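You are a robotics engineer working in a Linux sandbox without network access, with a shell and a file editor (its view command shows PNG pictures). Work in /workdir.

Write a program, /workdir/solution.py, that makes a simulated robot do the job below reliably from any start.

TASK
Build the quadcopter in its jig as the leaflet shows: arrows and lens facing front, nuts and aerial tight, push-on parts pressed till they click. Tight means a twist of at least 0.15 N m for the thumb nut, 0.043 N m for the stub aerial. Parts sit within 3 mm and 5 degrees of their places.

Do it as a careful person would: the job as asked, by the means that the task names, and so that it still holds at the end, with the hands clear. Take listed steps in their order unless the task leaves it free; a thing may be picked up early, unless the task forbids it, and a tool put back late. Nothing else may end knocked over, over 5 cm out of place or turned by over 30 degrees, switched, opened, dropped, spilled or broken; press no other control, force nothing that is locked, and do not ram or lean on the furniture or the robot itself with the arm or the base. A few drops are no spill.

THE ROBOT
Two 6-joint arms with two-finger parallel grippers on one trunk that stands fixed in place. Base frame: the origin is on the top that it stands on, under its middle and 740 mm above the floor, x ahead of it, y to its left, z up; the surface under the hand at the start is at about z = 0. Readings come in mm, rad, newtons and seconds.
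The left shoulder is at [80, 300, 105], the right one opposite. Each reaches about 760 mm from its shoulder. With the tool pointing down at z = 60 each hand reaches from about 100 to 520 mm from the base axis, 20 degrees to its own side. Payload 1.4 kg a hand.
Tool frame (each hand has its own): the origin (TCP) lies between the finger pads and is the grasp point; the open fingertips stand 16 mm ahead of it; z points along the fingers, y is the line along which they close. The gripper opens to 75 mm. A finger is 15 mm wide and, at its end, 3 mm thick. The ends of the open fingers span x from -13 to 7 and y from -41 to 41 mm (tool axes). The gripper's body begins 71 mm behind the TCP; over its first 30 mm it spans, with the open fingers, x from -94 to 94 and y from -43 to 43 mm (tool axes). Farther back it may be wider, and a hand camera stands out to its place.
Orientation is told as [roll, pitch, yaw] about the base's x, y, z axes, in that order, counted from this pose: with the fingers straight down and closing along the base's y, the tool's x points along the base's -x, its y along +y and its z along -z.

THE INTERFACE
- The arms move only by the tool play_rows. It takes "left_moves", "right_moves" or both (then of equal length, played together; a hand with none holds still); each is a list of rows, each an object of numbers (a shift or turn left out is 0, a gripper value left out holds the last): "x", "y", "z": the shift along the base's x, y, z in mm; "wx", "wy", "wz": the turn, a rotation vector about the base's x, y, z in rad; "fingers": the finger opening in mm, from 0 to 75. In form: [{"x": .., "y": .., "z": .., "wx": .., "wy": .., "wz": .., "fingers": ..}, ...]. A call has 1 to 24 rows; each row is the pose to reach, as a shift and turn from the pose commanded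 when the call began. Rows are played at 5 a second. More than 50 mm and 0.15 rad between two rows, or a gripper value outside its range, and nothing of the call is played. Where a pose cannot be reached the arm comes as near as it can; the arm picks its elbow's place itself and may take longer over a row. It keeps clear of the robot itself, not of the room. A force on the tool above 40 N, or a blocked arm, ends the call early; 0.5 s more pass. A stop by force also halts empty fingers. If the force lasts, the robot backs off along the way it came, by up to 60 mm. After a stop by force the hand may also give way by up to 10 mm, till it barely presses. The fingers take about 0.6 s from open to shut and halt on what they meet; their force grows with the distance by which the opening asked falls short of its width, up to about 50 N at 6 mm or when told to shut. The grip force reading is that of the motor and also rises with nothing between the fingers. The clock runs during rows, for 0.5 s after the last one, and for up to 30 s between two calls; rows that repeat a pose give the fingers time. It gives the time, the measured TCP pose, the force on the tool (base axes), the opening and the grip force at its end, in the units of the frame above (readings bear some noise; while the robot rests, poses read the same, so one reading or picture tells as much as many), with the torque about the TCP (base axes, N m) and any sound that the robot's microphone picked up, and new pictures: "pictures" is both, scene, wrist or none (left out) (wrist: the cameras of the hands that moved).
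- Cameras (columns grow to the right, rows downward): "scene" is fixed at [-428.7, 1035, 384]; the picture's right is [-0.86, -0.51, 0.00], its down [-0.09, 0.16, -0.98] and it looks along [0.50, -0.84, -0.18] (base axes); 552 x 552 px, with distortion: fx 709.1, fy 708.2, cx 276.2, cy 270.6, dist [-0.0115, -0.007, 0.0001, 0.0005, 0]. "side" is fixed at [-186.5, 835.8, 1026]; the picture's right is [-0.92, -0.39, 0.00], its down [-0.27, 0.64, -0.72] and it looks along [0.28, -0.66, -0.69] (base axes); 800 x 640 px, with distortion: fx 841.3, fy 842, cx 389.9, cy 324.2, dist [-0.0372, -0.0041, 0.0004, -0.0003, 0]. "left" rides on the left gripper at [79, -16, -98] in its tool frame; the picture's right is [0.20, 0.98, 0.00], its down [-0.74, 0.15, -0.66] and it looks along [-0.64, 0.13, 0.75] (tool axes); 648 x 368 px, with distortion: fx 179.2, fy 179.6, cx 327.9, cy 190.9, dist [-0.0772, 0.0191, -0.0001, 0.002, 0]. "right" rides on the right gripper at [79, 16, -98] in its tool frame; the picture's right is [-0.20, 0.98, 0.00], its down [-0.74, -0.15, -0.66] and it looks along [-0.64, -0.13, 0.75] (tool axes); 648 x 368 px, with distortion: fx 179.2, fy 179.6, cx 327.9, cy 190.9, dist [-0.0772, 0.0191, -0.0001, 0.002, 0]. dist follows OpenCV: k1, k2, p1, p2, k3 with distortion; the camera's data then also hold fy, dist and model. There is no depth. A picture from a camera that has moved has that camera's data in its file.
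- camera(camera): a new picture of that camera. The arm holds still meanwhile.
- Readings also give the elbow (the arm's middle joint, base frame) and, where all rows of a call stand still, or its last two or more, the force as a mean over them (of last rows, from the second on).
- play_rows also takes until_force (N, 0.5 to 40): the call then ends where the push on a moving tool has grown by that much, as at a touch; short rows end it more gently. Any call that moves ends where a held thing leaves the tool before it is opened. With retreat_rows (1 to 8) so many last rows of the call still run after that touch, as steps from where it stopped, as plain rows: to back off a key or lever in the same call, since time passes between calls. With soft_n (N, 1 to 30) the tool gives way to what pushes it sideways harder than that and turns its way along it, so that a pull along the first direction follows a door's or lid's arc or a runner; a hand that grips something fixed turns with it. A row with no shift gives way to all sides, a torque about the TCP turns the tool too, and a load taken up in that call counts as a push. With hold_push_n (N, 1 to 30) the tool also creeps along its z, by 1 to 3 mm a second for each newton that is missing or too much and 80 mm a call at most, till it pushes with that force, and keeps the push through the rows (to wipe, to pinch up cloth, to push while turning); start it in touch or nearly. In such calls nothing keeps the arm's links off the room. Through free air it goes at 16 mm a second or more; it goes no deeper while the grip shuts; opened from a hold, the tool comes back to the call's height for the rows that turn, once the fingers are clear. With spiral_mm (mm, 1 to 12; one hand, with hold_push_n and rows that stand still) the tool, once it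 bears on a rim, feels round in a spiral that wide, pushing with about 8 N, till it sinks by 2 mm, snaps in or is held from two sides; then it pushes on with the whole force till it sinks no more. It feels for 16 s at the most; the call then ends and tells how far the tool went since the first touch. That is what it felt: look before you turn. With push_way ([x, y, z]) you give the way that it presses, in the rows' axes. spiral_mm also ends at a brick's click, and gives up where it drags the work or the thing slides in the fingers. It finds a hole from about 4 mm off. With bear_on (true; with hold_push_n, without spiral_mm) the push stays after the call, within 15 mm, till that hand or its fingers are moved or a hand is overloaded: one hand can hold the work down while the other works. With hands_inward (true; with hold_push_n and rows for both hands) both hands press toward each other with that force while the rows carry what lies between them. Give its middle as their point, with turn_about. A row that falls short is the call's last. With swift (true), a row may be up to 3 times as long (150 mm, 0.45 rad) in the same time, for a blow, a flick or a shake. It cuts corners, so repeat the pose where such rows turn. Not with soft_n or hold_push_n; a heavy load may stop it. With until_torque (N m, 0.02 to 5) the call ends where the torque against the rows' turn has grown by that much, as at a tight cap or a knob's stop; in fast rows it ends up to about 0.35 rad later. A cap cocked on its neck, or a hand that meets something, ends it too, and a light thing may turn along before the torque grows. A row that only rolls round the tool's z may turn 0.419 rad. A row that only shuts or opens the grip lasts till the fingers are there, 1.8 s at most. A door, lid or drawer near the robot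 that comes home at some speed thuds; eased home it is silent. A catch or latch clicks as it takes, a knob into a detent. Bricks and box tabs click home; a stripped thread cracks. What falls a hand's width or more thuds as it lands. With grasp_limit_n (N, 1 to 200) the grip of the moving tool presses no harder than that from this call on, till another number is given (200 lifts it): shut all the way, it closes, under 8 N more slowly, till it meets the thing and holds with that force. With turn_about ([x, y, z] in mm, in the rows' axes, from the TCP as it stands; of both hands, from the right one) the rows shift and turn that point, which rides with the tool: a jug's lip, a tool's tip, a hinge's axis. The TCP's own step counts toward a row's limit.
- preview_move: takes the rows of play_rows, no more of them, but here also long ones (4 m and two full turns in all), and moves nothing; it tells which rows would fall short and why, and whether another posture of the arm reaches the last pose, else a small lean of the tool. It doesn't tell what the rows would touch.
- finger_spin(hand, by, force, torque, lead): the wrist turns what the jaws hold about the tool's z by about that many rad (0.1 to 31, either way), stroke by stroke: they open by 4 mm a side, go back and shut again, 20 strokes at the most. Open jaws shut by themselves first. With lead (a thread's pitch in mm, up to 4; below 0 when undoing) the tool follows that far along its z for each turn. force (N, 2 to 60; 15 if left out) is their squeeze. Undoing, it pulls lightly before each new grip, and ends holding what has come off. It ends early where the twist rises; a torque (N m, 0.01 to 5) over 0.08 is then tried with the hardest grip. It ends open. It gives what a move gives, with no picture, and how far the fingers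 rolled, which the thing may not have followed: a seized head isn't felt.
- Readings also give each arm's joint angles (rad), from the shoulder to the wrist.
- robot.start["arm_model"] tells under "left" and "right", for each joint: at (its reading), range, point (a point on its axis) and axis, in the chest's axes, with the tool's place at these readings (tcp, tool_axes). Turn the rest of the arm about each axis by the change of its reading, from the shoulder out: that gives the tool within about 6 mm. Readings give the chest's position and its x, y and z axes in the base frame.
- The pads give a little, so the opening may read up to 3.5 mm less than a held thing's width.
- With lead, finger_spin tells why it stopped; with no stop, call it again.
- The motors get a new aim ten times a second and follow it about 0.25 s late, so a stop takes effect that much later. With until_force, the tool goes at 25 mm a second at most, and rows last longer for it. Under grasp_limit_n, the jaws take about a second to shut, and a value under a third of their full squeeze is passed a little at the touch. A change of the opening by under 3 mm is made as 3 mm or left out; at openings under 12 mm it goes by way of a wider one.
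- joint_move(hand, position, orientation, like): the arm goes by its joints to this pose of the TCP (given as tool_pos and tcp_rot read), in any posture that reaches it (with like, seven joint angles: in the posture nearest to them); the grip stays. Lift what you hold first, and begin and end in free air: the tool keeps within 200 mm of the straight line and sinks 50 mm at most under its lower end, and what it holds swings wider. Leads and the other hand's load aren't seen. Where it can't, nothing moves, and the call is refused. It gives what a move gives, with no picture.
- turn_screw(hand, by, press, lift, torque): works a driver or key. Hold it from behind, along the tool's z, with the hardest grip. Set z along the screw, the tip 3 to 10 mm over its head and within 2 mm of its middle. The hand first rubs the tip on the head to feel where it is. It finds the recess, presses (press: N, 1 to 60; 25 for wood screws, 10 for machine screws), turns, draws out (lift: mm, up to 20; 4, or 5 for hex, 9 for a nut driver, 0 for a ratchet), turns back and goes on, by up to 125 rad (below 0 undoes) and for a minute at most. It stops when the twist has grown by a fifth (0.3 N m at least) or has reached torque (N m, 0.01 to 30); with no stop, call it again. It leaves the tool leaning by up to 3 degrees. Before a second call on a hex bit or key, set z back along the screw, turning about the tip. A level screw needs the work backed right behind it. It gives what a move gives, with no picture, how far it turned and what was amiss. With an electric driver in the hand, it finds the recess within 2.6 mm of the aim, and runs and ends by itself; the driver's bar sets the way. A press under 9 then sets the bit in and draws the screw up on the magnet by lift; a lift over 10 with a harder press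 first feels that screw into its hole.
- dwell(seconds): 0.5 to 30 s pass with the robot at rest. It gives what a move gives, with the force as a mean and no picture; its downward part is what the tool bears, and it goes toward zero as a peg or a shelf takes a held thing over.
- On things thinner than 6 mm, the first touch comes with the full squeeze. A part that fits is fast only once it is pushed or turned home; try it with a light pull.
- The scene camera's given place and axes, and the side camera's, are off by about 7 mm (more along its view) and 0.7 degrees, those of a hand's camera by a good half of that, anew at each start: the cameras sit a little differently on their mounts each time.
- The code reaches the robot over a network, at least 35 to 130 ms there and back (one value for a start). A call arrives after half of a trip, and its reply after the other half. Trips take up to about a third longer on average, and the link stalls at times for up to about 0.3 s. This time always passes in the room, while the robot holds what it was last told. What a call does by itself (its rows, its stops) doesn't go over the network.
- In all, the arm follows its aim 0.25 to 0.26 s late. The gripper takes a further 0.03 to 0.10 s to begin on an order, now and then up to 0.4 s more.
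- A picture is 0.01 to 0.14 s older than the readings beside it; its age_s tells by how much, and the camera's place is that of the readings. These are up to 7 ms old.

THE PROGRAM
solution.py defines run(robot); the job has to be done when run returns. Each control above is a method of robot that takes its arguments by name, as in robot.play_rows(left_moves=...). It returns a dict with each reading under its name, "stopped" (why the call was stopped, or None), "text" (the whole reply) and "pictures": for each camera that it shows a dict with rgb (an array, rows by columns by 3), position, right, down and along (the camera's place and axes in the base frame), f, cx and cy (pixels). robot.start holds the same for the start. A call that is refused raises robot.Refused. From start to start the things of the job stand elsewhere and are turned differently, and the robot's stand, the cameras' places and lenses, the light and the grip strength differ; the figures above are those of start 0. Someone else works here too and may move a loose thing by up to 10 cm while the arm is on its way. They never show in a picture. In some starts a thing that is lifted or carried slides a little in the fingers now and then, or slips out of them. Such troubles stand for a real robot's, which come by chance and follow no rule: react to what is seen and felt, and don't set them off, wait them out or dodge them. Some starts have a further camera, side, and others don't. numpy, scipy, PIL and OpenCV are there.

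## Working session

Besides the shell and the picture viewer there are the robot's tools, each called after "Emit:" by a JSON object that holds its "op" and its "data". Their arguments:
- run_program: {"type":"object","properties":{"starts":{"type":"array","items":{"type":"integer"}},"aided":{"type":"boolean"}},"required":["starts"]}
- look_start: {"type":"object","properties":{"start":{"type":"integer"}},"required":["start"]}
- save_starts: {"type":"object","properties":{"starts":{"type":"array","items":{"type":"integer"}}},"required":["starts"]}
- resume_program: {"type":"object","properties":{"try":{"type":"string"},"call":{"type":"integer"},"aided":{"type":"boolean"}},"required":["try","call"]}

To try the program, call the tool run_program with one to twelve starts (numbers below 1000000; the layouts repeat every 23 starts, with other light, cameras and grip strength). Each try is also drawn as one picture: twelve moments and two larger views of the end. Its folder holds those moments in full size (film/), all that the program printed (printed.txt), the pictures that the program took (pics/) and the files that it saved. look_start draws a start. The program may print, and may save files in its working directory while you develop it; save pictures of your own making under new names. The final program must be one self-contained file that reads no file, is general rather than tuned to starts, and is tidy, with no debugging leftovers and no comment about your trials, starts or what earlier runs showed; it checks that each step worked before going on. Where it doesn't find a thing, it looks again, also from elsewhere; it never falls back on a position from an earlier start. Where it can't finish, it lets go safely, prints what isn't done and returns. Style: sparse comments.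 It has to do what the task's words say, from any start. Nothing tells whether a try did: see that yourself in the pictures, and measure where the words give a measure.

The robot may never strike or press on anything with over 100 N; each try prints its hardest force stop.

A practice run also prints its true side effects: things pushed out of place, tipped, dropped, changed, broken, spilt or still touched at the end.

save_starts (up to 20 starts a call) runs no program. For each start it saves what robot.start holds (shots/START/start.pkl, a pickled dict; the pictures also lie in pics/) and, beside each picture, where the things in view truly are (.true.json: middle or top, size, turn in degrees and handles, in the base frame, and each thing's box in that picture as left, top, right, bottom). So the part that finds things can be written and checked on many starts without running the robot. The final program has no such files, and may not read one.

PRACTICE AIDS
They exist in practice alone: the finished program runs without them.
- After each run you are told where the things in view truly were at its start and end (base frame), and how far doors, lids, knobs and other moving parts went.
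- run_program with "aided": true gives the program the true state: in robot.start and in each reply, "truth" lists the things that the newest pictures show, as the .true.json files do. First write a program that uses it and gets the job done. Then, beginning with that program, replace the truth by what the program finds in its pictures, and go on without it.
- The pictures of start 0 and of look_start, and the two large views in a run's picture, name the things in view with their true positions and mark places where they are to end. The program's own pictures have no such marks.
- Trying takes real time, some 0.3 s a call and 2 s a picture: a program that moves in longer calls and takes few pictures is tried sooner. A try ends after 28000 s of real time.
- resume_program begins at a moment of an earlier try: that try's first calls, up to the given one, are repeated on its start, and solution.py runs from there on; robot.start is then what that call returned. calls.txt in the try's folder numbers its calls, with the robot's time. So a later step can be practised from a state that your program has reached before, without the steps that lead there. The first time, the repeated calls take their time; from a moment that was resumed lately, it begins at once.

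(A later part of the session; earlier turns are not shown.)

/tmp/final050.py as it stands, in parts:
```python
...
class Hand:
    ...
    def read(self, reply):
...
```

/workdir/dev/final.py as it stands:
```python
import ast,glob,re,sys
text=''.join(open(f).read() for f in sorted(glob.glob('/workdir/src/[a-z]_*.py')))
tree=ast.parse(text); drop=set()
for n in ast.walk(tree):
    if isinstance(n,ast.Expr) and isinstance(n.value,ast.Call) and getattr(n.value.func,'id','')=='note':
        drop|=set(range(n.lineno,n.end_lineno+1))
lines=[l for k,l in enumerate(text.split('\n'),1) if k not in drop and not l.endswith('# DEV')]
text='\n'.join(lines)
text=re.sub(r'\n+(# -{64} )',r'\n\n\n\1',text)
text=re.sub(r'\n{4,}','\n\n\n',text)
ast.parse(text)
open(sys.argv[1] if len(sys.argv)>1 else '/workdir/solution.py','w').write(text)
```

```bash
cd /workdir && python dev/final.py && python /tmp/unused.py solution.py; awk 'length>124' solution.py | head; wc -l solution.py; grep -n "note(\|DEV\|open(\|pickle" solution.py | head; python -c "import ast;ast.parse(open('solution.py').read())"; cp solution.py /tmp/final053.py; diff /tmp/final050.py solution.py
```

```text
unused: [('run', 2703)]
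2714 solution.py
819a820,823
> def solids_of(bodies):
>     return [apply(body.T, solid.points) for body in bodies for solid in body.model.solids]
> 
> 
1004,1006c1008,1010
< def refit(view, part, others, shift=4, coarse=0, turn=8):
<     """A loose part as this view has it, judged."""
<     seen = Part(part.kind, part.T, part.rest)
---
> def refit(view, part, others, shift=4, coarse=0, turn=8, lift=0):
>     """A loose part as this view has it, judged. lift is the doubt about its height."""
>     seen, ray = Part(part.kind, part.T, part.rest), part.middle() - view.T[:3, 3]
1007a1012
>     seen.spread[:3, :3] += np.outer(ray, ray) * (lift / min(ray[2], -1)) ** 2
1013a1019,1028
> def ranged(view, seen, others):
>     """In a grazing view a small error in height misplaces a part by much, so its size has to tell its distance."""
>     ray = seen.middle() - view.T[:3, 3]
>     if not -0.6 < unit(ray)[2] < -0.1:
>         return seen
>     best = max((refit(view, Part(seen.kind, shifted(seen.T, rise * ray / ray[2]), seen.rest), others, 2, lift=3)
>                 for rise in (-3, 0, 3, 5)), key=lambda part: part.support)
>     return best if best.support > max(seen.support + 0.1, 0.45) else seen
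> 
> 
1018c1033
<         turn = heading(seen.T @ inv(kind.rests[seen.rest]))
---
>         turn, lift = heading(seen.T @ inv(kind.rests[seen.rest])), apply(seen.T, kind.model.corners)[:, 2].min()
1021,1022c1036,1037
<                 way = Part(kind, resting(kind, rest, seen.middle(), turn + quarter * PI / 2), rest)
<                 found.append(refit(view, way, others, 4, 2))
---
>                 way = shifted(resting(kind, rest, seen.middle(), turn + quarter * PI / 2), lift * UP)
>                 found.append(refit(view, Part(kind, way, rest), others, 4, 2))
1411,1412c1426
<         bodies = [*self.standing(part), *to_come]
<         return Heights(self.ground.map, [apply(b.T, s.points) for b in bodies for s in b.model.solids])
---
>         return Heights(self.ground.map, solids_of([*self.standing(part), *to_come]))
1833c1847
<     return Heights(0, [apply(T, s.points) for s in kind.model.solids])
---
>     return Heights(0, solids_of([Body(kind.model, T)]))
2115,2116c2129,2131
<         seen = refit(view, part, cell.standing(part), 4, 6)
<         better = not part.perched and other_way(view, seen, cell.standing(part))
---
>         others = cell.standing(part)
>         seen = ranged(view, refit(view, part, others, 4, 6), others)
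>         better = fussy and not part.perched and other_way(view, seen, others)
2631c2646
<         """Moves away the parts that the growing quadcopter would put out of reach."""
---
>         """Moves away the parts that the growing quadcopter would overhang or put out of reach."""
2635a2651
>             overhung = Heights(0, solids_of(to_come)).above(apply(part.T, part.kind.skin), 12).min() < 0
2637c2653
<             if number > 4 and (later is None or later.cost > 22):
---
>             if number > 4 and (overhung or later is None or later.cost > 22):
```

Emit:
{"op": "run_program", "data": {"starts": [164,166,167,150,151,152,153,154,155,156,157,158]}}

```text
start 164: the program ran to its end; ended at 2395 s after 1201 calls; force stops 0; side effects: none; picture: runs/053_start164/film.png
truly, at the start (base frame, mm): motor arm middle [87.0, 46.0, 14.0], turned -100.0 degrees; motor arm middle [162.0, 415.0, 14.0], turned -92.0 degrees; motor arm middle [171.0, 277.0, 14.0], turned -91.0 degrees; motor arm middle [396.0, 164.0, 14.0], turned -27.0 degrees; power board middle [262.0, -173.0, 10.0], turned -26.0 degrees; small battery middle [294.0, 238.0, 13.0], turned -128.0 degrees; thumb nut middle [226.0, 240.0, 10.0], turned -116.0 degrees; thumb nut middle [328.0, 377.0, 10.0], turned 3.0 degrees; thumb nut middle [268.0, 357.0, 10.0], turned -88.0 degrees; thumb nut middle [250.0, 446.0, 10.0], turned -92.0 degrees; flight controller middle [154.0, -351.0, 5.0], turned -179.0 degrees; dome cover middle [283.0, -336.0, 20.0], turned -26.0 degrees; nose camera middle [412.0, 307.0, 12.0], turned 110.0 degrees; stub aerial middle [392.0, 464.0, 7.0], turned 119.0 degrees; positioning puck middle [127.0, -40.0, 12.0], turned 92.0 degrees; teal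 propeller middle [57.0, -137.0, 9.0], turned -94.0 degrees
truly, at the end (base frame, mm): motor arm middle [283.0, 73.0, 44.0], turned 134.0 degrees; motor arm middle [281.0, -32.0, 44.0], turned -136.0 degrees; motor arm middle [387.0, -33.0, 44.0], turned -45.0 degrees; motor arm middle [387.0, 73.0, 44.0], turned 47.0 degrees; power board middle [334.0, 20.0, 44.0], turned -91.0 degrees; small battery middle [404.0, 20.0, 43.0], turned -91.0 degrees; thumb nut middle [301.0, 54.0, 47.0], turned -134.0 degrees; thumb nut middle [369.0, -14.0, 47.0], turned -112.0 degrees; thumb nut middle [369.0, 54.0, 47.0], turned -100.0 degrees; thumb nut middle [301.0, -14.0, 47.0], turned -45.0 degrees; flight controller middle [334.0, 20.0, 54.0], turned -90.0 degrees; dome cover middle [334.0, 20.0, 58.0], turned 75.0 degrees; nose camera middle [268.0, 21.0, 42.0], turned -91.0 degrees; stub aerial middle [334.0, -40.0, 57.0], turned 150.0 degrees; positioning puck middle [336.0, 80.0, 47.0], turned 176.0 degrees; teal propeller middle [256.0, 101.0, 60.0], turned -46.0 degrees
Trying again: the positioning puck is not where it was.
The quadcopter is built.

start 166: the program ran to its end; ended at 2612 s after 1410 calls; force stops 0; side effects: none; picture: runs/053_start166/film.png
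truly, at the start (base frame, mm): motor arm middle [231.0, 53.0, 14.0], turned -35.0 degrees; motor arm middle [533.0, 328.0, 14.0], turned -121.0 degrees; motor arm middle [313.0, 150.0, 14.0], turned 165.0 degrees; motor arm middle [402.0, 65.0, 14.0], turned -30.0 degrees; power board middle [399.0, -321.0, 10.0], turned -19.0 degrees; thumb nut middle [343.0, 218.0, 10.0], turned -112.0 degrees; thumb nut middle [239.0, 353.0, 10.0], turned -123.0 degrees; thumb nut middle [425.0, 209.0, 10.0], turned -90.0 degrees; thumb nut middle [350.0, 312.0, 10.0], turned -64.0 degrees; flight controller middle [161.0, -412.0, 5.0], turned -38.0 degrees; dome cover middle [271.0, -496.0, 20.0], turned -155.0 degrees; nose camera middle [485.0, 66.0, 12.0], turned -22.0 degrees; stub aerial middle [278.0, 220.0, 7.0], turned -52.0 degrees; positioning puck middle [185.0, -84.0, 12.0], turned 173.0 degrees; teal propeller middle [423.0, -448.0, 9.0], turned -177.0 degrees; orange propeller middle [330.0, -201.0, 9.0], turned -25.0 degrees
truly, at the end (base frame, mm): motor arm middle [438.0, -28.0, 44.0], turned 44.0 degrees; motor arm middle [332.0, -133.0, 44.0], turned -135.0 degrees; motor arm middle [332.0, -27.0, 44.0], turned 136.0 degrees; motor arm middle [437.0, -133.0, 44.0], turned -46.0 degrees; power board middle [384.0, -80.0, 44.0], turned -90.0 degrees; small battery middle [454.0, -81.0, 43.0], turned 90.0 degrees; thumb nut middle [419.0, -46.0, 47.0], turned 127.0 degrees; thumb nut middle [351.0, -46.0, 47.0], turned 163.0 degrees; thumb nut middle [419.0, -114.0, 47.0], turned -74.0 degrees; thumb nut middle [351.0, -114.0, 47.0], turned 150.0 degrees; flight controller middle [384.0, -80.0, 54.0], turned -90.0 degrees; dome cover middle [384.0, -80.0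, 58.0], turned -109.0 degrees; nose camera middle [318.0, -79.0, 42.0], turned -90.0 degrees; stub aerial middle [385.0, -140.0, 57.0], turned -85.0 degrees; positioning puck middle [385.0, -20.0, 47.0], turned 19.0 degrees; teal propeller middle [463.0, -161.0, 60.0], turned -44.0 degrees
Trying again: the thumb nut has slid in the fingers.
The quadcopter is built.

start 167: the program ran to its end; ended at 2491 s after 1301 calls; force stops 0; side effects: none; picture: runs/053_start167/film.png
truly, at the start (base frame, mm): motor arm middle [213.0, 114.0, 14.0], turned -40.0 degrees; motor arm middle [560.0, 380.0, 14.0], turned 180.0 degrees; motor arm middle [426.0, 205.0, 14.0], turned -110.0 degrees; motor arm middle [539.0, 256.0, 14.0], turned -19.0 degrees; power board middle [142.0, -169.0, 10.0], turned 75.0 degrees; small battery middle [152.0, 222.0, 13.0], turned -55.0 degrees; thumb nut middle [352.0, 272.0, 10.0], turned -71.0 degrees; thumb nut middle [270.0, 376.0, 10.0], turned -90.0 degrees; thumb nut middle [363.0, 324.0, 10.0], turned -67.0 degrees; thumb nut middle [292.0, 443.0, 10.0], turned -119.0 degrees; flight controller middle [409.0, -202.0, 5.0], turned 167.0 degrees; dome cover middle [275.0, -335.0, 20.0], turned -25.0 degrees; nose camera middle [356.0, 183.0, 12.0], turned -165.0 degrees; stub aerial middle [263.0, 310.0, 7.0], turned 79.0 degrees; positioning puck middle [388.0, -149.0, 12.0], turned -17.0 degrees; teal propeller middle [226.0, -82.0, 9.0], turned -14.0 degrees
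truly, at the end (base frame, mm): motor arm middle [438.0, -34.0, 44.0], turned -45.0 degrees; motor arm middle [332.0, 72.0, 44.0], turned 136.0 degrees; motor arm middle [438.0, 72.0, 44.0], turned 44.0 degrees; motor arm middle [332.0, -32.0, 44.0], turned -135.0 degrees; power board middle [385.0, 19.0, 44.0], turned -90.0 degrees; small battery middle [454.0, 20.0, 43.0], turned 90.0 degrees; thumb nut middle [419.0, -14.0, 47.0], turned -163.0 degrees; thumb nut middle [419.0, 54.0, 47.0], turned -169.0 degrees; thumb nut middle [351.0, -14.0, 47.0], turned 168.0 degrees; thumb nut middle [351.0, 54.0, 47.0], turned 115.0 degrees; flight controller middle [385.0, 19.0, 54.0], turned -91.0 degrees; dome cover middle [385.0, 19.0, 58.0], turned 21.0 degrees; nose camera middle [318.0, 20.0, 42.0], turned -90.0 degrees; stub aerial middle [385.0, -40.0, 57.0], turned -82.0 degrees; positioning puck middle [385.0, 80.0, 47.0], turned 31.0 degrees; teal propeller middle [465.0, -61.0, 60.0], turned 135.0 degrees
Trying again: the thumb nut has slid in the fingers.
The quadcopter is built.

start 150: the program ran to its end; ended at 2232 s after 1163 calls; force stops 0; side effects: none; picture: runs/053_start150/film.png
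truly, at the start (base frame, mm): motor arm middle [223.0, 209.0, 14.0], turned -90.0 degrees; motor arm middle [325.0, 213.0, 14.0], turned 153.0 degrees; motor arm middle [183.0, 367.0, 14.0], turned 58.0 degrees; motor arm middle [471.0, 177.0, 14.0], turned 99.0 degrees; power board middle [193.0, 14.0, 10.0], turned -93.0 degrees; small battery middle [480.0, 300.0, 13.0], turned 66.0 degrees; thumb nut middle [163.0, 248.0, 10.0], turned -80.0 degrees; thumb nut middle [411.0, 358.0, 10.0], turned 66.0 degrees; thumb nut middle [265.0, 374.0, 10.0], turned -68.0 degrees; thumb nut middle [347.0, 454.0, 10.0], turned -154.0 degrees; flight controller middle [496.0, -300.0, 5.0], turned -95.0 degrees; dome cover middle [176.0, -325.0, 20.0], turned 74.0 degrees; nose camera middle [631.0, 300.0, 12.0], turned -26.0 degrees; stub aerial middle [485.0, 454.0, 21.0], turned -102.0 degrees; positioning puck middle [299.0, -185.0, 12.0], turned -102.0 degrees; teal propeller middle [246.0, -125.0, 9.0], turned 19.0 degrees
truly, at the end (base frame, mm): motor arm middle [437.0, -33.0, 44.0], turned -46.0 degrees; motor arm middle [438.0, 72.0, 44.0], turned 44.0 degrees; motor arm middle [332.0, 73.0, 44.0], turned 135.0 degrees; motor arm middle [332.0, -33.0, 44.0], turned -135.0 degrees; power board middle [385.0, 20.0, 44.0], turned -90.0 degrees; small battery middle [454.0, 21.0, 43.0], turned 90.0 degrees; thumb nut middle [351.0, 54.0, 47.0], turned 106.0 degrees; thumb nut middle [419.0, -14.0, 47.0], turned -33.0 degrees; thumb nut middle [419.0, 54.0, 47.0], turned -151.0 degrees; thumb nut middle [351.0, -14.0, 47.0], turned 80.0 degrees; flight controller middle [385.0, 20.0, 54.0], turned -89.0 degrees; dome cover middle [385.0, 20.0, 58.0], turned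 12.0 degrees; nose camera middle [318.0, 21.0, 42.0], turned -90.0 degrees; stub aerial middle [384.0, -40.0, 57.0], turned -162.0 degrees; positioning puck middle [385.0, 80.0, 47.0], turned 93.0 degrees; teal propeller middle [305.0, 101.0, 60.0], turned 135.0 degrees
The quadcopter is built.

start 151: the program ran to its end; ended at 2126 s after 1080 calls; force stops 0; side effects: none; picture: runs/053_start151/film.png
truly, at the start (base frame, mm): motor arm middle [603.0, 293.0, 14.0], turned 54.0 degrees; motor arm middle [276.0, 121.0, 14.0], turned 49.0 degrees; motor arm middle [394.0, 123.0, 14.0], turned 81.0 degrees; motor arm middle [461.0, 88.0, 14.0], turned -76.0 degrees; power board middle [140.0, -168.0, 10.0], turned 121.0 degrees; small battery middle [462.0, 212.0, 13.0], turned 169.0 degrees; thumb nut middle [224.0, 265.0, 10.0], turned 133.0 degrees; thumb nut middle [274.0, 365.0, 10.0], turned -92.0 degrees; thumb nut middle [243.0, 213.0, 10.0], turned -58.0 degrees; thumb nut middle [362.0, 363.0, 10.0], turned -84.0 degrees; flight controller middle [220.0, -525.0, 5.0], turned 122.0 degrees; dome cover middle [284.0, -246.0, 20.0], turned 101.0 degrees; nose camera middle [502.0, 290.0, 12.0], turned 174.0 degrees; stub aerial middle [365.0, 267.0, 21.0], turned -105.0 degrees; positioning puck middle [271.0, -334.0, 12.0], turned 118.0 degrees; teal propeller middle [442.0, -236.0, 9.0], turned 146.0 degrees
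truly, at the end (base frame, mm): motor arm middle [332.0, -133.0, 44.0], turned -134.0 degrees; motor arm middle [437.0, -27.0, 44.0], turned 46.0 degrees; motor arm middle [437.0, -133.0, 44.0], turned -45.0 degrees; motor arm middle [332.0, -27.0, 44.0], turned 135.0 degrees; power board middle [384.0, -81.0, 44.0], turned -90.0 degrees; small battery middle [454.0, -79.0, 43.0], turned -90.0 degrees; thumb nut middle [351.0, -46.0, 47.0], turned 12.0 degrees; thumb nut middle [419.0, -114.0, 47.0], turned 121.0 degrees; thumb nut middle [351.0, -114.0, 47.0], turned 145.0 degrees; thumb nut middle [419.0, -46.0, 47.0], turned -166.0 degrees; flight controller middle [384.0, -81.0, 54.0], turned -90.0 degrees; dome cover middle [384.0, -81.0, 58.0], turned -138.0 degrees; nose camera middle [319.0, -80.0, 42.0], turned -89.0 degrees; stub aerial middle [385.0, -140.0, 57.0], turned 150.0 degrees; positioning puck middle [385.0, -20.0, 47.0], turned 104.0 degrees; teal propeller middle [464.0, -161.0, 60.0], turned -45.0 degrees
Trying again: something has been moved.
The quadcopter is built.

start 152: the program ran to its end; ended at 2068 s after 1023 calls; force stops 0; side effects: none; picture: runs/053_start152/film.png
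truly, at the start (base frame, mm): motor arm middle [266.0, 214.0, 14.0], turned -142.0 degrees; motor arm middle [365.0, 202.0, 14.0], turned 78.0 degrees; motor arm middle [117.0, 163.0, 14.0], turned -76.0 degrees; motor arm middle [617.0, 355.0, 14.0], turned -131.0 degrees; power board middle [567.0, -397.0, 10.0], turned -36.0 degrees; small battery middle [395.0, 351.0, 13.0], turned 36.0 degrees; thumb nut middle [311.0, 308.0, 10.0], turned -113.0 degrees; thumb nut middle [274.0, 447.0, 10.0], turned -84.0 degrees; thumb nut middle [253.0, 386.0, 10.0], turned -92.0 degrees; thumb nut middle [208.0, 383.0, 10.0], turned -72.0 degrees; flight controller middle [314.0, -267.0, 5.0], turned 147.0 degrees; dome cover middle [244.0, -400.0, 20.0], turned -29.0 degrees; nose camera middle [416.0, 157.0, 12.0], turned -8.0 degrees; stub aerial middle [518.0, 362.0, 21.0], turned -69.0 degrees; positioning puck middle [328.0, -173.0, 12.0], turned -174.0 degrees; teal propeller middle [411.0, -244.0, 9.0], turned 164.0 degrees
truly, at the end (base frame, mm): motor arm middle [438.0, 72.0, 44.0], turned 45.0 degrees; motor arm middle [437.0, -33.0, 44.0], turned -46.0 degrees; motor arm middle [333.0, 73.0, 44.0], turned 135.0 degrees; motor arm middle [332.0, -32.0, 44.0], turned -136.0 degrees; power board middle [385.0, 20.0, 44.0], turned -91.0 degrees; small battery middle [453.0, 19.0, 43.0], turned 89.0 degrees; thumb nut middle [419.0, 54.0, 47.0], turned 179.0 degrees; thumb nut middle [419.0, -14.0, 47.0], turned 82.0 degrees; thumb nut middle [351.0, -14.0, 47.0], turned 140.0 degrees; thumb nut middle [351.0, 54.0, 47.0], turned 101.0 degrees; flight controller middle [385.0, 20.0, 54.0], turned -92.0 degrees; dome cover middle [385.0, 20.0, 58.0], turned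 75.0 degrees; nose camera middle [319.0, 21.0, 42.0], turned -90.0 degrees; stub aerial middle [384.0, -40.0, 57.0], turned 152.0 degrees; positioning puck middle [386.0, 80.0, 47.0], turned 134.0 degrees; teal propeller middle [306.0, 100.0, 60.0], turned 136.0 degrees
Trying again: the motor arm is not where it was.
The quadcopter is built.

start 153: the program ran to its end; ended at 2015 s after 996 calls; force stops 0; side effects: none; picture: runs/053_start153/film.png
truly, at the start (base frame, mm): motor arm middle [139.0, 176.0, 14.0], turned -82.0 degrees; motor arm middle [447.0, 211.0, 14.0], turned -93.0 degrees; motor arm middle [118.0, 418.0, 14.0], turned -29.0 degrees; motor arm middle [568.0, 310.0, 14.0], turned 137.0 degrees; power board middle [485.0, -305.0, 10.0], turned 174.0 degrees; small battery middle [482.0, 383.0, 13.0], turned -76.0 degrees; thumb nut middle [295.0, 275.0, 10.0], turned -42.0 degrees; thumb nut middle [283.0, 424.0, 10.0], turned -6.0 degrees; thumb nut middle [369.0, 223.0, 10.0], turned 144.0 degrees; thumb nut middle [200.0, 383.0, 10.0], turned -77.0 degrees; flight controller middle [257.0, -173.0, 5.0], turned 133.0 degrees; dome cover middle [127.0, -156.0, 20.0], turned 106.0 degrees; nose camera middle [559.0, 446.0, 12.0], turned -20.0 degrees; stub aerial middle [380.0, 444.0, 21.0], turned -60.0 degrees; positioning puck middle [407.0, -101.0, 12.0], turned -167.0 degrees; teal propeller middle [181.0, 19.0, 9.0], turned -118.0 degrees
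truly, at the end (base frame, mm): motor arm middle [332.0, -32.0, 44.0], turned -135.0 degrees; motor arm middle [438.0, 73.0, 44.0], turned 46.0 degrees; motor arm middle [437.0, -33.0, 44.0], turned -45.0 degrees; motor arm middle [333.0, 73.0, 44.0], turned 134.0 degrees; power board middle [385.0, 19.0, 44.0], turned -91.0 degrees; small battery middle [454.0, 20.0, 43.0], turned -90.0 degrees; thumb nut middle [419.0, 54.0, 47.0], turned -97.0 degrees; thumb nut middle [351.0, -14.0, 47.0], turned -166.0 degrees; thumb nut middle [419.0, -14.0, 47.0], turned 60.0 degrees; thumb nut middle [351.0, 54.0, 47.0], turned 101.0 degrees; flight controller middle [385.0, 19.0, 54.0], turned -91.0 degrees; dome cover middle [385.0, 19.0, 58.0], turned 61.0 degrees; nose camera middle [318.0, 21.0, 42.0], turned -91.0 degrees; stub aerial middle [384.0, -40.0, 57.0], turned -135.0 degrees; positioning puck middle [386.0, 80.0, 47.0], turned 83.0 degrees; teal propeller middle [306.0, 100.0, 60.0], turned -45.0 degrees
The quadcopter is built.

start 154: the program ran to its end; ended at 2031 s after 1059 calls; force stops 0; side effects: none; picture: runs/053_start154/film.png
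truly, at the start (base frame, mm): motor arm middle [184.0, 88.0, 14.0], turned 151.0 degrees; motor arm middle [380.0, 316.0, 14.0], turned -174.0 degrees; motor arm middle [212.0, 322.0, 14.0], turned 110.0 degrees; motor arm middle [445.0, 236.0, 14.0], turned 128.0 degrees; power board middle [215.0, -20.0, 10.0], turned 72.0 degrees; small battery middle [454.0, 486.0, 13.0], turned -174.0 degrees; thumb nut middle [271.0, 321.0, 10.0], turned -101.0 degrees; thumb nut middle [180.0, 427.0, 10.0], turned -90.0 degrees; thumb nut middle [385.0, 411.0, 10.0], turned -84.0 degrees; thumb nut middle [284.0, 511.0, 10.0], turned -83.0 degrees; flight controller middle [472.0, -248.0, 5.0], turned -124.0 degrees; dome cover middle [224.0, -339.0, 20.0], turned -81.0 degrees; nose camera middle [177.0, 478.0, 12.0], turned -139.0 degrees; stub aerial middle [493.0, 390.0, 7.0], turned 157.0 degrees; positioning puck middle [345.0, -222.0, 12.0], turned 100.0 degrees; teal propeller middle [472.0, -389.0, 9.0], turned -27.0 degrees
truly, at the end (base frame, mm): motor arm middle [437.0, 123.0, 44.0], turned 46.0 degrees; motor arm middle [332.0, 17.0, 44.0], turned -134.0 degrees; motor arm middle [437.0, 17.0, 44.0], turned -45.0 degrees; motor arm middle [332.0, 123.0, 44.0], turned 135.0 degrees; power board middle [384.0, 69.0, 44.0], turned -91.0 degrees; small battery middle [455.0, 69.0, 43.0], turned 90.0 degrees; thumb nut middle [419.0, 104.0, 47.0], turned -79.0 degrees; thumb nut middle [351.0, 36.0, 47.0], turned -167.0 degrees; thumb nut middle [419.0, 36.0, 47.0], turned -179.0 degrees; thumb nut middle [351.0, 104.0, 47.0], turned -177.0 degrees; flight controller middle [384.0, 69.0, 54.0], turned -91.0 degrees; dome cover middle [384.0, 69.0, 58.0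], turned 83.0 degrees; nose camera middle [318.0, 70.0, 42.0], turned -90.0 degrees; stub aerial middle [385.0, 10.0, 57.0], turned 79.0 degrees; positioning puck middle [385.0, 130.0, 47.0], turned -11.0 degrees; teal propeller middle [305.0, 150.0, 60.0], turned -46.0 degrees
Trying again: the battery has slid in the fingers.
Trying again: something has been moved.
The quadcopter is built.

start 155: the program ran to its end; ended at 2080 s after 1032 calls; force stops 0; side effects: none; picture: runs/053_start155/film.png
truly, at the start (base frame, mm): motor arm middle [124.0, -42.0, 14.0], turned -61.0 degrees; motor arm middle [404.0, 135.0, 14.0], turned 127.0 degrees; motor arm middle [218.0, -133.0, 14.0], turned 62.0 degrees; motor arm middle [231.0, 30.0, 14.0], turned 27.0 degrees; power board middle [305.0, -260.0, 10.0], turned -168.0 degrees; small battery middle [117.0, 148.0, 13.0], turned -129.0 degrees; thumb nut middle [372.0, 217.0, 10.0], turned -118.0 degrees; thumb nut middle [273.0, 272.0, 10.0], turned 47.0 degrees; thumb nut middle [248.0, 326.0, 10.0], turned -106.0 degrees; flight controller middle [573.0, -379.0, 5.0], turned 161.0 degrees; dome cover middle [271.0, -499.0, 20.0], turned -167.0 degrees; nose camera middle [272.0, 125.0, 12.0], turned -31.0 degrees; stub aerial middle [459.0, 282.0, 21.0], turned -58.0 degrees; positioning puck middle [451.0, -417.0, 12.0], turned 42.0 degrees; teal propeller middle [319.0, -398.0, 9.0], turned 51.0 degrees; orange propeller middle [448.0, -220.0, 9.0], turned 158.0 degrees
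truly, at the end (base frame, mm): motor arm middle [331.0, -132.0, 44.0], turned -136.0 degrees; motor arm middle [333.0, -26.0, 44.0], turned 134.0 degrees; motor arm middle [438.0, -28.0, 44.0], turned 44.0 degrees; motor arm middle [437.0, -134.0, 44.0], turned -46.0 degrees; power board middle [384.0, -80.0, 44.0], turned -90.0 degrees; small battery middle [454.0, -81.0, 43.0], turned 90.0 degrees; thumb nut middle [419.0, -46.0, 47.0], turned 171.0 degrees; thumb nut middle [419.0, -114.0, 47.0], turned -40.0 degrees; thumb nut middle [351.0, -114.0, 47.0], turned -65.0 degrees; thumb nut middle [351.0, -46.0, 47.0], turned 180.0 degrees; flight controller middle [384.0, -80.0, 54.0], turned -91.0 degrees; dome cover middle [384.0, -80.0, 58.0], turned -123.0 degrees; nose camera middle [319.0, -79.0, 42.0], turned -90.0 degrees; stub aerial middle [384.0, -140.0, 57.0], turned 31.0 degrees; positioning puck middle [386.0, -20.0, 47.0], turned 96.0 degrees; teal propeller middle [463.0, -162.0, 60.0], turned 135.0 degrees
Trying again: the flight controller is not where it was.
Trying again: the orange propeller is not where it was.
The quadcopter is built.

start 156: the program ran to its end; ended at 2254 s after 1134 calls; force stops 0; side effects: none; picture: runs/053_start156/film.png
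truly, at the start (base frame, mm): motor arm middle [416.0, 99.0, 14.0], turned -90.0 degrees; motor arm middle [193.0, 158.0, 14.0], turned -149.0 degrees; motor arm middle [185.0, -60.0, 14.0], turned 125.0 degrees; motor arm middle [354.0, 166.0, 14.0], turned 87.0 degrees; power board middle [652.0, -407.0, 10.0], turned -121.0 degrees; small battery middle [436.0, 230.0, 13.0], turned 121.0 degrees; thumb nut middle [279.0, 164.0, 10.0], turned -126.0 degrees; thumb nut middle [214.0, 227.0, 10.0], turned -62.0 degrees; thumb nut middle [441.0, 305.0, 10.0], turned -109.0 degrees; thumb nut middle [292.0, 308.0, 10.0], turned -113.0 degrees; flight controller middle [283.0, -425.0, 5.0], turned 176.0 degrees; dome cover middle [155.0, -398.0, 20.0], turned 43.0 degrees; nose camera middle [527.0, 324.0, 12.0], turned 79.0 degrees; stub aerial middle [297.0, 253.0, 7.0], turned -30.0 degrees; positioning puck middle [367.0, -201.0, 11.0], turned -64.0 degrees; teal propeller middle [364.0, -461.0, 9.0], turned 75.0 degrees
truly, at the end (base frame, mm): motor arm middle [333.0, -26.0, 44.0], turned 133.0 degrees; motor arm middle [332.0, -133.0, 44.0], turned -135.0 degrees; motor arm middle [438.0, -27.0, 44.0], turned 45.0 degrees; motor arm middle [437.0, -133.0, 44.0], turned -45.0 degrees; power board middle [384.0, -80.0, 44.0], turned -90.0 degrees; small battery middle [454.0, -81.0, 43.0], turned 90.0 degrees; thumb nut middle [419.0, -46.0, 47.0], turned -114.0 degrees; thumb nut middle [351.0, -46.0, 47.0], turned -169.0 degrees; thumb nut middle [419.0, -114.0, 47.0], turned -123.0 degrees; thumb nut middle [351.0, -114.0, 47.0], turned 25.0 degrees; flight controller middle [384.0, -80.0, 54.0], turned -91.0 degrees; dome cover middle [384.0, -80.0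, 58.0], turned -152.0 degrees; nose camera middle [319.0, -80.0, 43.0], turned -90.0 degrees; stub aerial middle [385.0, -140.0, 57.0], turned 36.0 degrees; positioning puck middle [385.0, -20.0, 47.0], turned 39.0 degrees; teal propeller middle [464.0, -160.0, 61.0], turned -44.0 degrees
The quadcopter is built.

start 157: the program ran to its end; ended at 2044 s after 1061 calls; force stops 0; side effects: none; picture: runs/053_start157/film.png
truly, at the start (base frame, mm): motor arm middle [270.0, 179.0, 14.0], turned -165.0 degrees; motor arm middle [401.0, 233.0, 14.0], turned 4.0 degrees; motor arm middle [165.0, 276.0, 14.0], turned -123.0 degrees; motor arm middle [123.0, 427.0, 14.0], turned 66.0 degrees; power board middle [140.0, 130.0, 10.0], turned -101.0 degrees; small battery middle [363.0, 333.0, 13.0], turned -165.0 degrees; thumb nut middle [217.0, 358.0, 10.0], turned -111.0 degrees; thumb nut middle [209.0, 420.0, 10.0], turned 31.0 degrees; thumb nut middle [256.0, 307.0, 10.0], turned -176.0 degrees; thumb nut middle [295.0, 385.0, 10.0], turned -101.0 degrees; flight controller middle [495.0, -459.0, 5.0], turned 15.0 degrees; dome cover middle [185.0, -162.0, 20.0], turned 126.0 degrees; nose camera middle [298.0, 449.0, 12.0], turned 25.0 degrees; stub aerial middle [449.0, 421.0, 21.0], turned -111.0 degrees; positioning puck middle [384.0, -308.0, 12.0], turned -81.0 degrees; teal propeller middle [196.0, -366.0, 9.0], turned 10.0 degrees
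truly, at the end (base frame, mm): motor arm middle [388.0, 73.0, 44.0], turned 45.0 degrees; motor arm middle [387.0, -33.0, 44.0], turned -45.0 degrees; motor arm middle [282.0, -33.0, 44.0], turned -135.0 degrees; motor arm middle [282.0, 73.0, 44.0], turned 134.0 degrees; power board middle [334.0, 20.0, 44.0], turned -91.0 degrees; small battery middle [404.0, 20.0, 43.0], turned 89.0 degrees; thumb nut middle [301.0, 54.0, 47.0], turned -178.0 degrees; thumb nut middle [301.0, -14.0, 47.0], turned 23.0 degrees; thumb nut middle [369.0, -14.0, 47.0], turned 80.0 degrees; thumb nut middle [369.0, 54.0, 47.0], turned -28.0 degrees; dome cover middle [334.0, 20.0, 58.0], turned -50.0 degrees; nose camera middle [269.0, 21.0, 42.0], turned -91.0 degrees; stub aerial middle [335.0, -40.0, 57.0], turned -173.0 degrees; positioning puck middle [336.0, 80.0, 47.0], turned -28.0 degrees; teal propeller middle [414.0, -60.0, 60.0], turned 136.0 degrees; orange propeller middle [254.0, -60.0, 61.0], turned 45.0 degrees
The quadcopter is built.

start 158: the program ran to its end; ended at 2220 s after 1097 calls; force stops 0; side effects: none; picture: runs/053_start158/film.png
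truly, at the start (base frame, mm): motor arm middle [236.0, -70.0, 14.0], turned -79.0 degrees; motor arm middle [471.0, 178.0, 14.0], turned 4.0 degrees; motor arm middle [141.0, 218.0, 14.0], turned -111.0 degrees; motor arm middle [356.0, 86.0, 14.0], turned 170.0 degrees; power board middle [100.0, -61.0, 10.0], turned -90.0 degrees; small battery middle [638.0, 203.0, 13.0], turned 12.0 degrees; thumb nut middle [321.0, 162.0, 10.0], turned -82.0 degrees; thumb nut middle [278.0, 311.0, 10.0], turned -3.0 degrees; thumb nut middle [250.0, 144.0, 10.0], turned -76.0 degrees; thumb nut middle [316.0, 238.0, 10.0], turned 149.0 degrees; flight controller middle [313.0, -216.0, 5.0], turned -74.0 degrees; dome cover middle [245.0, -461.0, 20.0], turned -68.0 degrees; nose camera middle [253.0, 95.0, 12.0], turned -154.0 degrees; stub aerial middle [377.0, 302.0, 21.0], turned -60.0 degrees; positioning puck middle [393.0, -456.0, 12.0], turned -105.0 degrees; teal propeller middle [398.0, -258.0, 9.0], turned 93.0 degrees
truly, at the end (base frame, mm): motor arm middle [438.0, -28.0, 44.0], turned 44.0 degrees; motor arm middle [333.0, -27.0, 44.0], turned 135.0 degrees; motor arm middle [332.0, -133.0, 44.0], turned -134.0 degrees; motor arm middle [437.0, -133.0, 44.0], turned -46.0 degrees; power board middle [385.0, -80.0, 44.0], turned -91.0 degrees; small battery middle [454.0, -80.0, 43.0], turned -91.0 degrees; thumb nut middle [419.0, -46.0, 47.0], turned -113.0 degrees; thumb nut middle [351.0, -46.0, 47.0], turned -108.0 degrees; thumb nut middle [419.0, -114.0, 47.0], turned -157.0 degrees; thumb nut middle [351.0, -114.0, 47.0], turned 82.0 degrees; flight controller middle [385.0, -80.0, 54.0], turned -91.0 degrees; dome cover middle [385.0, -80.0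, 58.0], turned -116.0 degrees; nose camera middle [319.0, -79.0, 42.0], turned -90.0 degrees; stub aerial middle [384.0, -140.0, 57.0], turned 16.0 degrees; positioning puck middle [386.0, -20.0, 47.0], turned 109.0 degrees; teal propeller middle [306.0, 0.0, 60.0], turned 137.0 degrees
Trying again: the dome cover has slid in the fingers.
The quadcopter is built.
```

```bash
cd /workdir && ls runs/053_start164 runs/053_start164/film; ls runs/053_start164/pics | tail -4; python - <<'E'
import cv2,glob,numpy as np,os
ims=[]
for s in (164,166,167,150,151,152,153,154,155,156,157,158):
    fs=sorted(glob.glob(f'/workdir/runs/053_start{s}/pics/*.png'),key=lambda f:int(os.path.basename(f).split('_')[0]))
    im=cv2.imread(fs[-1]); cv2.putText(im,str(s),(5,25),0,0.8,(0,255,255),2); ims.append(im)
    print(s,fs[-1],im.shape)
cv2.imwrite('/workdir/pics/end053.png',np.vstack([np.hstack(ims[i:i+3]) for i in range(0,12,3)]))
E
```

```text
runs/053_start164:
calls.txt
film
film.png
pics
printed.txt
solution.py

runs/053_start164/film:
00_0s.png
01_57s.png
02_119s.png
03_219s.png
04_346s.png
05_533s.png
06_856s.png
07_1056s.png
08_1304s.png
09_1612s.png
10_1981s.png
11_2395s.png
993_left.json
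993_left.png
996_left.json
996_left.png
164 /workdir/runs/053_start164/pics/1268_left.png (368, 648, 3)
166 /workdir/runs/053_start166/pics/1478_right.png (368, 648, 3)
167 /workdir/runs/053_start167/pics/1368_right.png (368, 648, 3)
150 /workdir/runs/053_start150/pics/1227_left.png (368, 648, 3)
151 /workdir/runs/053_start151/pics/1144_right.png (368, 648, 3)
152 /workdir/runs/053_start152/pics/1087_right.png (368, 648, 3)
153 /workdir/runs/053_start153/pics/1059_left.png (368, 648, 3)
154 /workdir/runs/053_start154/pics/1121_left.png (368, 648, 3)
155 /workdir/runs/053_start155/pics/1095_right.png (368, 648, 3)
156 /workdir/runs/053_start156/pics/1199_right.png (368, 648, 3)
157 /workdir/runs/053_start157/pics/1125_right.png (368, 648, 3)
158 /workdir/runs/053_start158/pics/1162_right.png (368, 648, 3)
```

View /workdir/pics/end053.png

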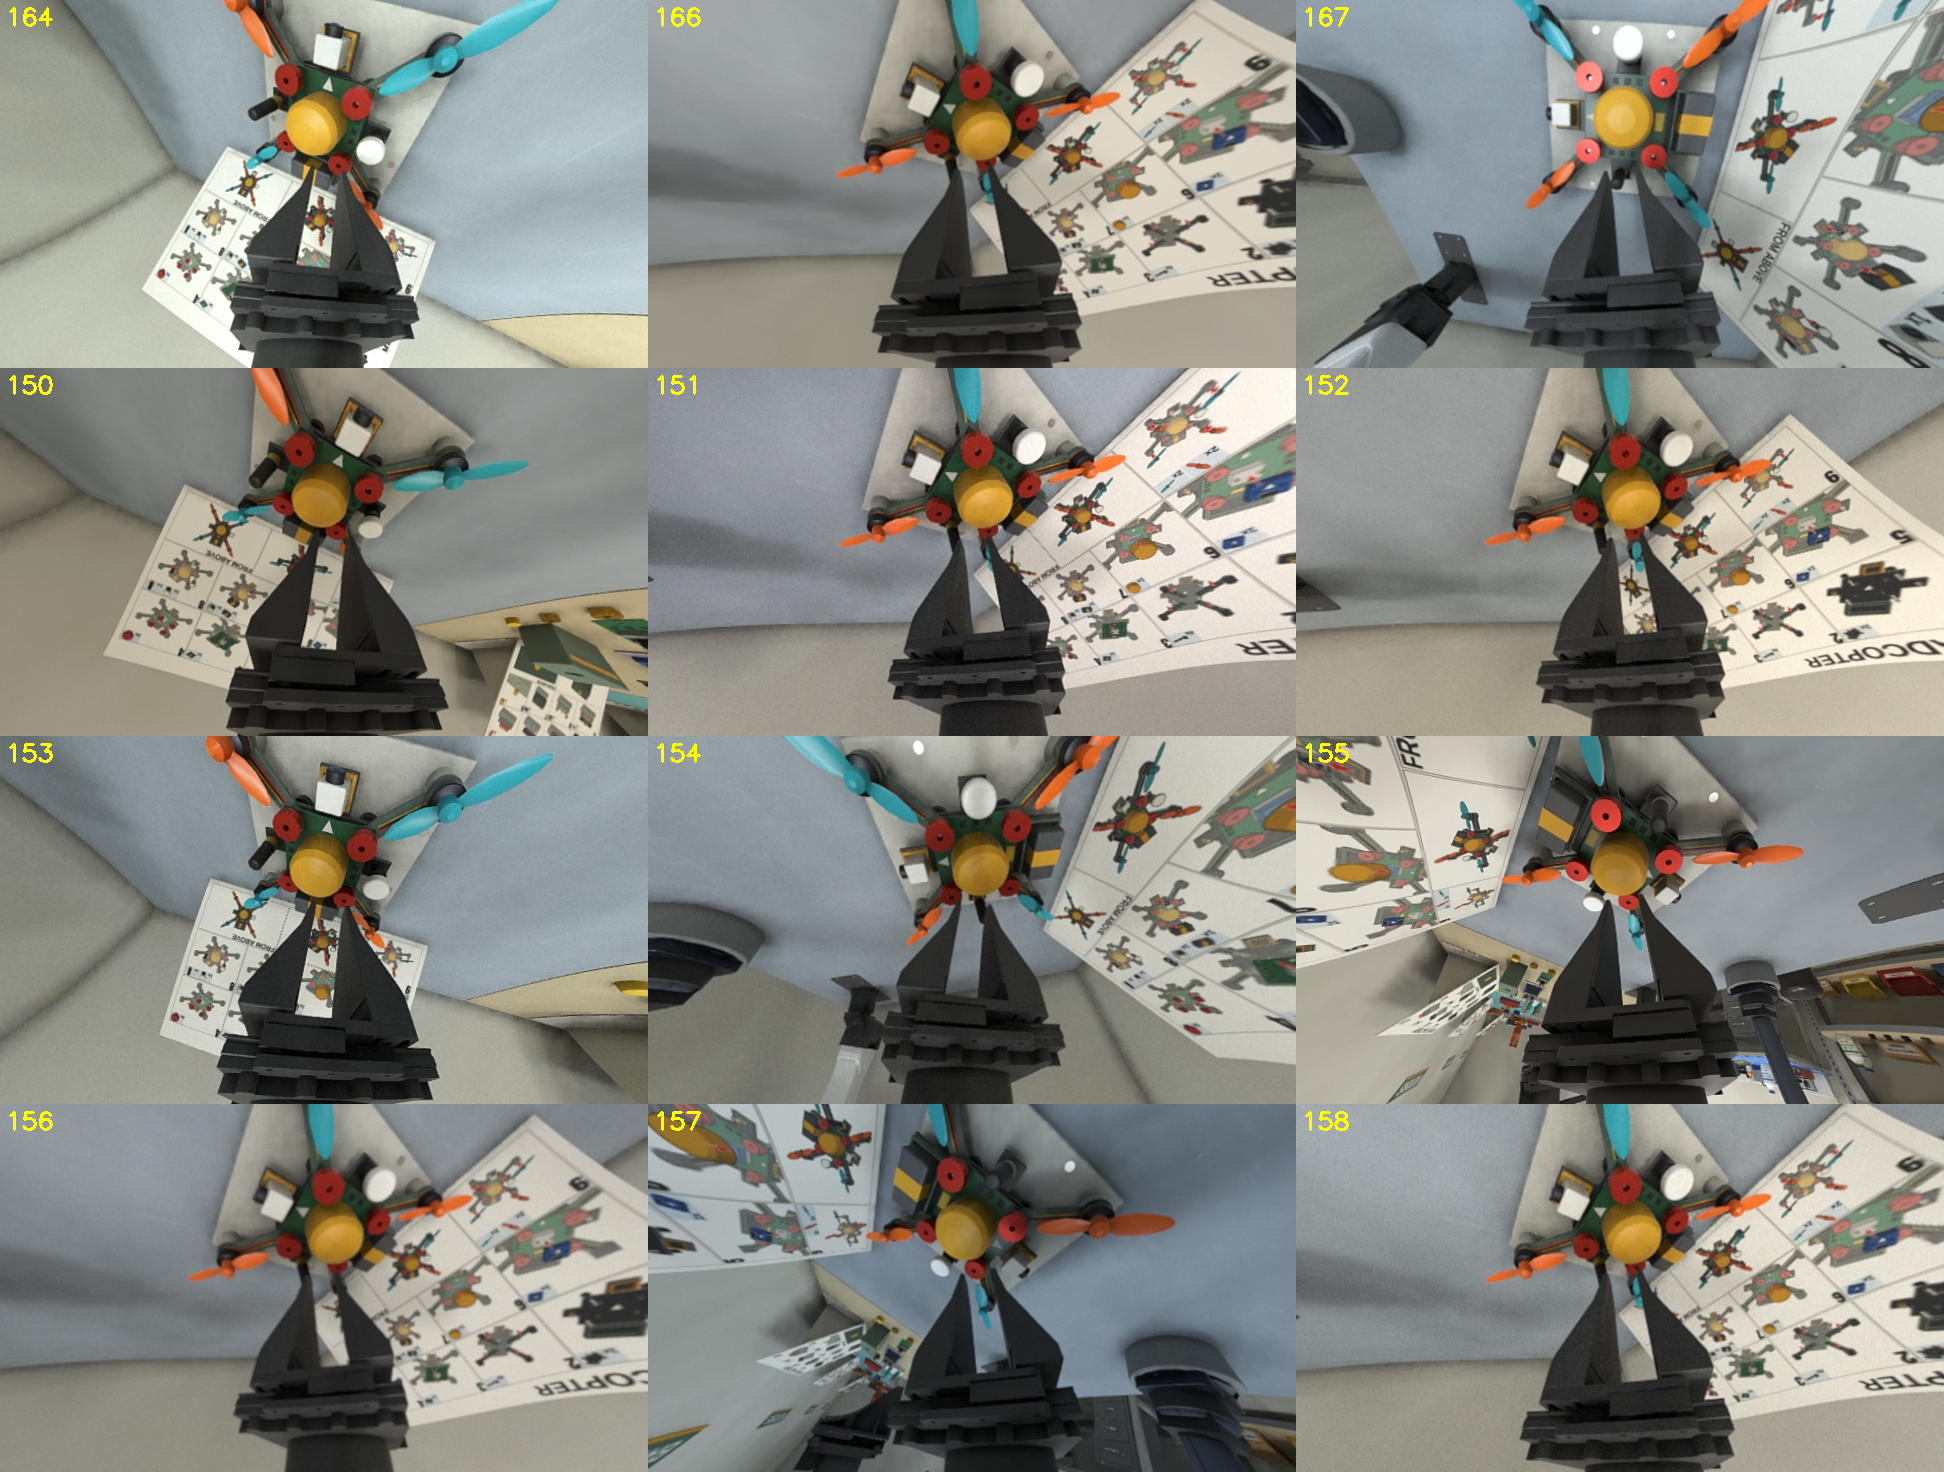

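View /workdir/runs/053_start164/film.png

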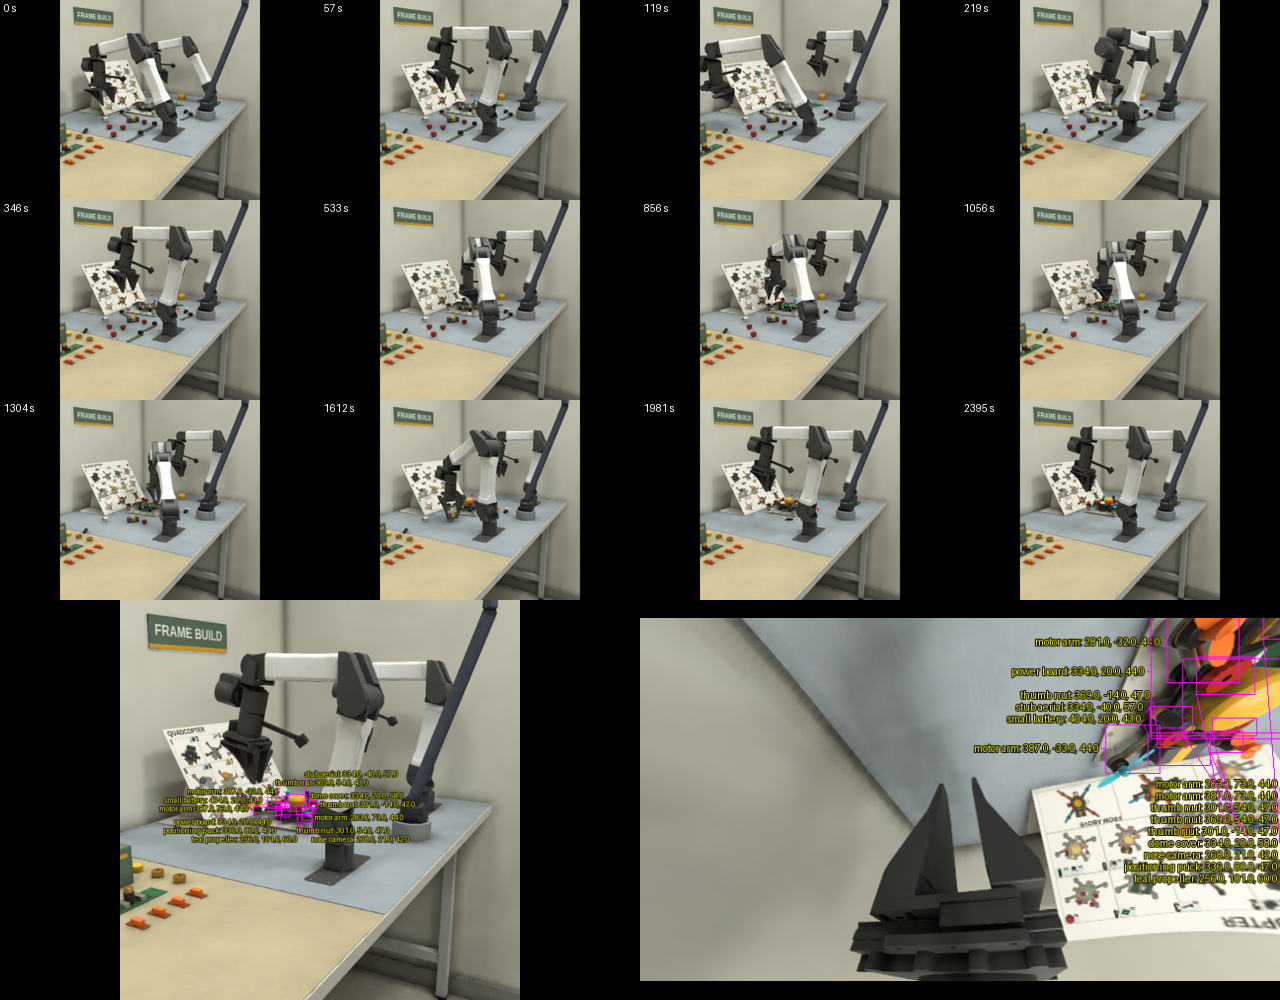

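```bash
cd /workdir && cmp solution.py /tmp/final053.py && sed -n 1,40p solution.py && grep -n "#" solution.py | cut -c1-170; grep -n -i "trial\|start [0-9]\|truth\|debug\|layout" solution.py | cut -c1-150
```

```text
"""Builds the quadcopter in its jig, guided by shape models fitted to the hand cameras' pictures."""
import collections
import contextlib
import copy
import functools
import itertools

import cv2
import numpy as np
from scipy.spatial import ConvexHull
from scipy.spatial.transform import Rotation

PI = np.pi
DEG = PI / 180
UP = np.array([0., 0., 1.])
DOWN = np.diag([-1., 1., -1.])


# ---------------------------------------------------------------- poses

def rot(v):
    return cv2.Rodrigues(np.array(v, float))[0]


def rotvec(R):
    w = np.array([R[2, 1] - R[1, 2], R[0, 2] - R[2, 0], R[1, 0] - R[0, 1]]) / 2
    angle = np.arctan2(np.sqrt(w @ w), (np.trace(R[:3, :3]) - 1) / 2)
    return w / np.sinc(angle / PI) if angle < 3 else Rotation.from_matrix(R[:3, :3]).as_rotvec()


def rx(a):
    return rot([a, 0, 0])


def ry(a):
    return rot([0, a, 0])


def rz(a):
    return rot([0, 0, a])
19:# ---------------------------------------------------------------- poses
89:# ---------------------------------------------------------------- shape models
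207:# ---------------------------------------------------------------- pictures
450:# ---------------------------------------------------------------- the things, in mm, as they sit in the finished quadcopter
599:# ---------------------------------------------------------------- the arms' geometry
668:# ---------------------------------------------------------------- calibration
765:# ---------------------------------------------------------------- room to move
778:# The robot will not move a hand (balls: middle and radius) into its own parts (rounded boxes: middle, half size and
779:# radius). These are those of the trunk, the first link and the upper arm.
877:# ---------------------------------------------------------------- finding things in a picture
913:    if (colour == WHITE).all():  # parts them from the table's thin pale edge
1082:# ---------------------------------------------------------------- finding a part that has fallen onto something
1182:# ---------------------------------------------------------------- one arm
1357:# ---------------------------------------------------------------- the workplace
1501:    # ------------------------------------------------------------ looking
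1657:    # ------------------------------------------------------------ finding the parts
1788:# ---------------------------------------------------------------- planning grasps
1790:# The fingers close along axis on point, reach depth past it and stay floor above the table. A hold with a
1791:# penalty only serves for carrying. What is held is either round about the part's z, and may then be taken from
1792:# any side, or has faces: their normal and how far they are apart.
1794:# A leg takes a part from source to target, where it lies in the way rest; None leaves that to chance.
2062:# ---------------------------------------------------------------- the leaflet
2068:# host is the step whose part carries this one; None stands for the base plate.
2077:# How high over its seat a part first meets what guides it.
2082:# ---------------------------------------------------------------- taking and leaving parts
2221:# ---------------------------------------------------------------- fitting parts
2232:# How a box goes into its pocket: its lean, and its lowest corner's offset outwards and over the rim.
2332:            # A part that comes to rest on top of its pins shows how the camera has misjudged the depth.
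2527:# ---------------------------------------------------------------- the job
2587:        self.aim_at(None if step.host is None or step.kind is DOME else self.done[step.host])  # the dome hides its host
2229:TRIALS = [(0, 0), (0, 0), (0, 0), (1.5, 0), (-1.5, 0), (0, 1.5), (0, -1.5)]
2320:        for attempt, trial in enumerate(TRIALS):
2323:            aim = shifted(goal, np.r_[trial, 0])
```

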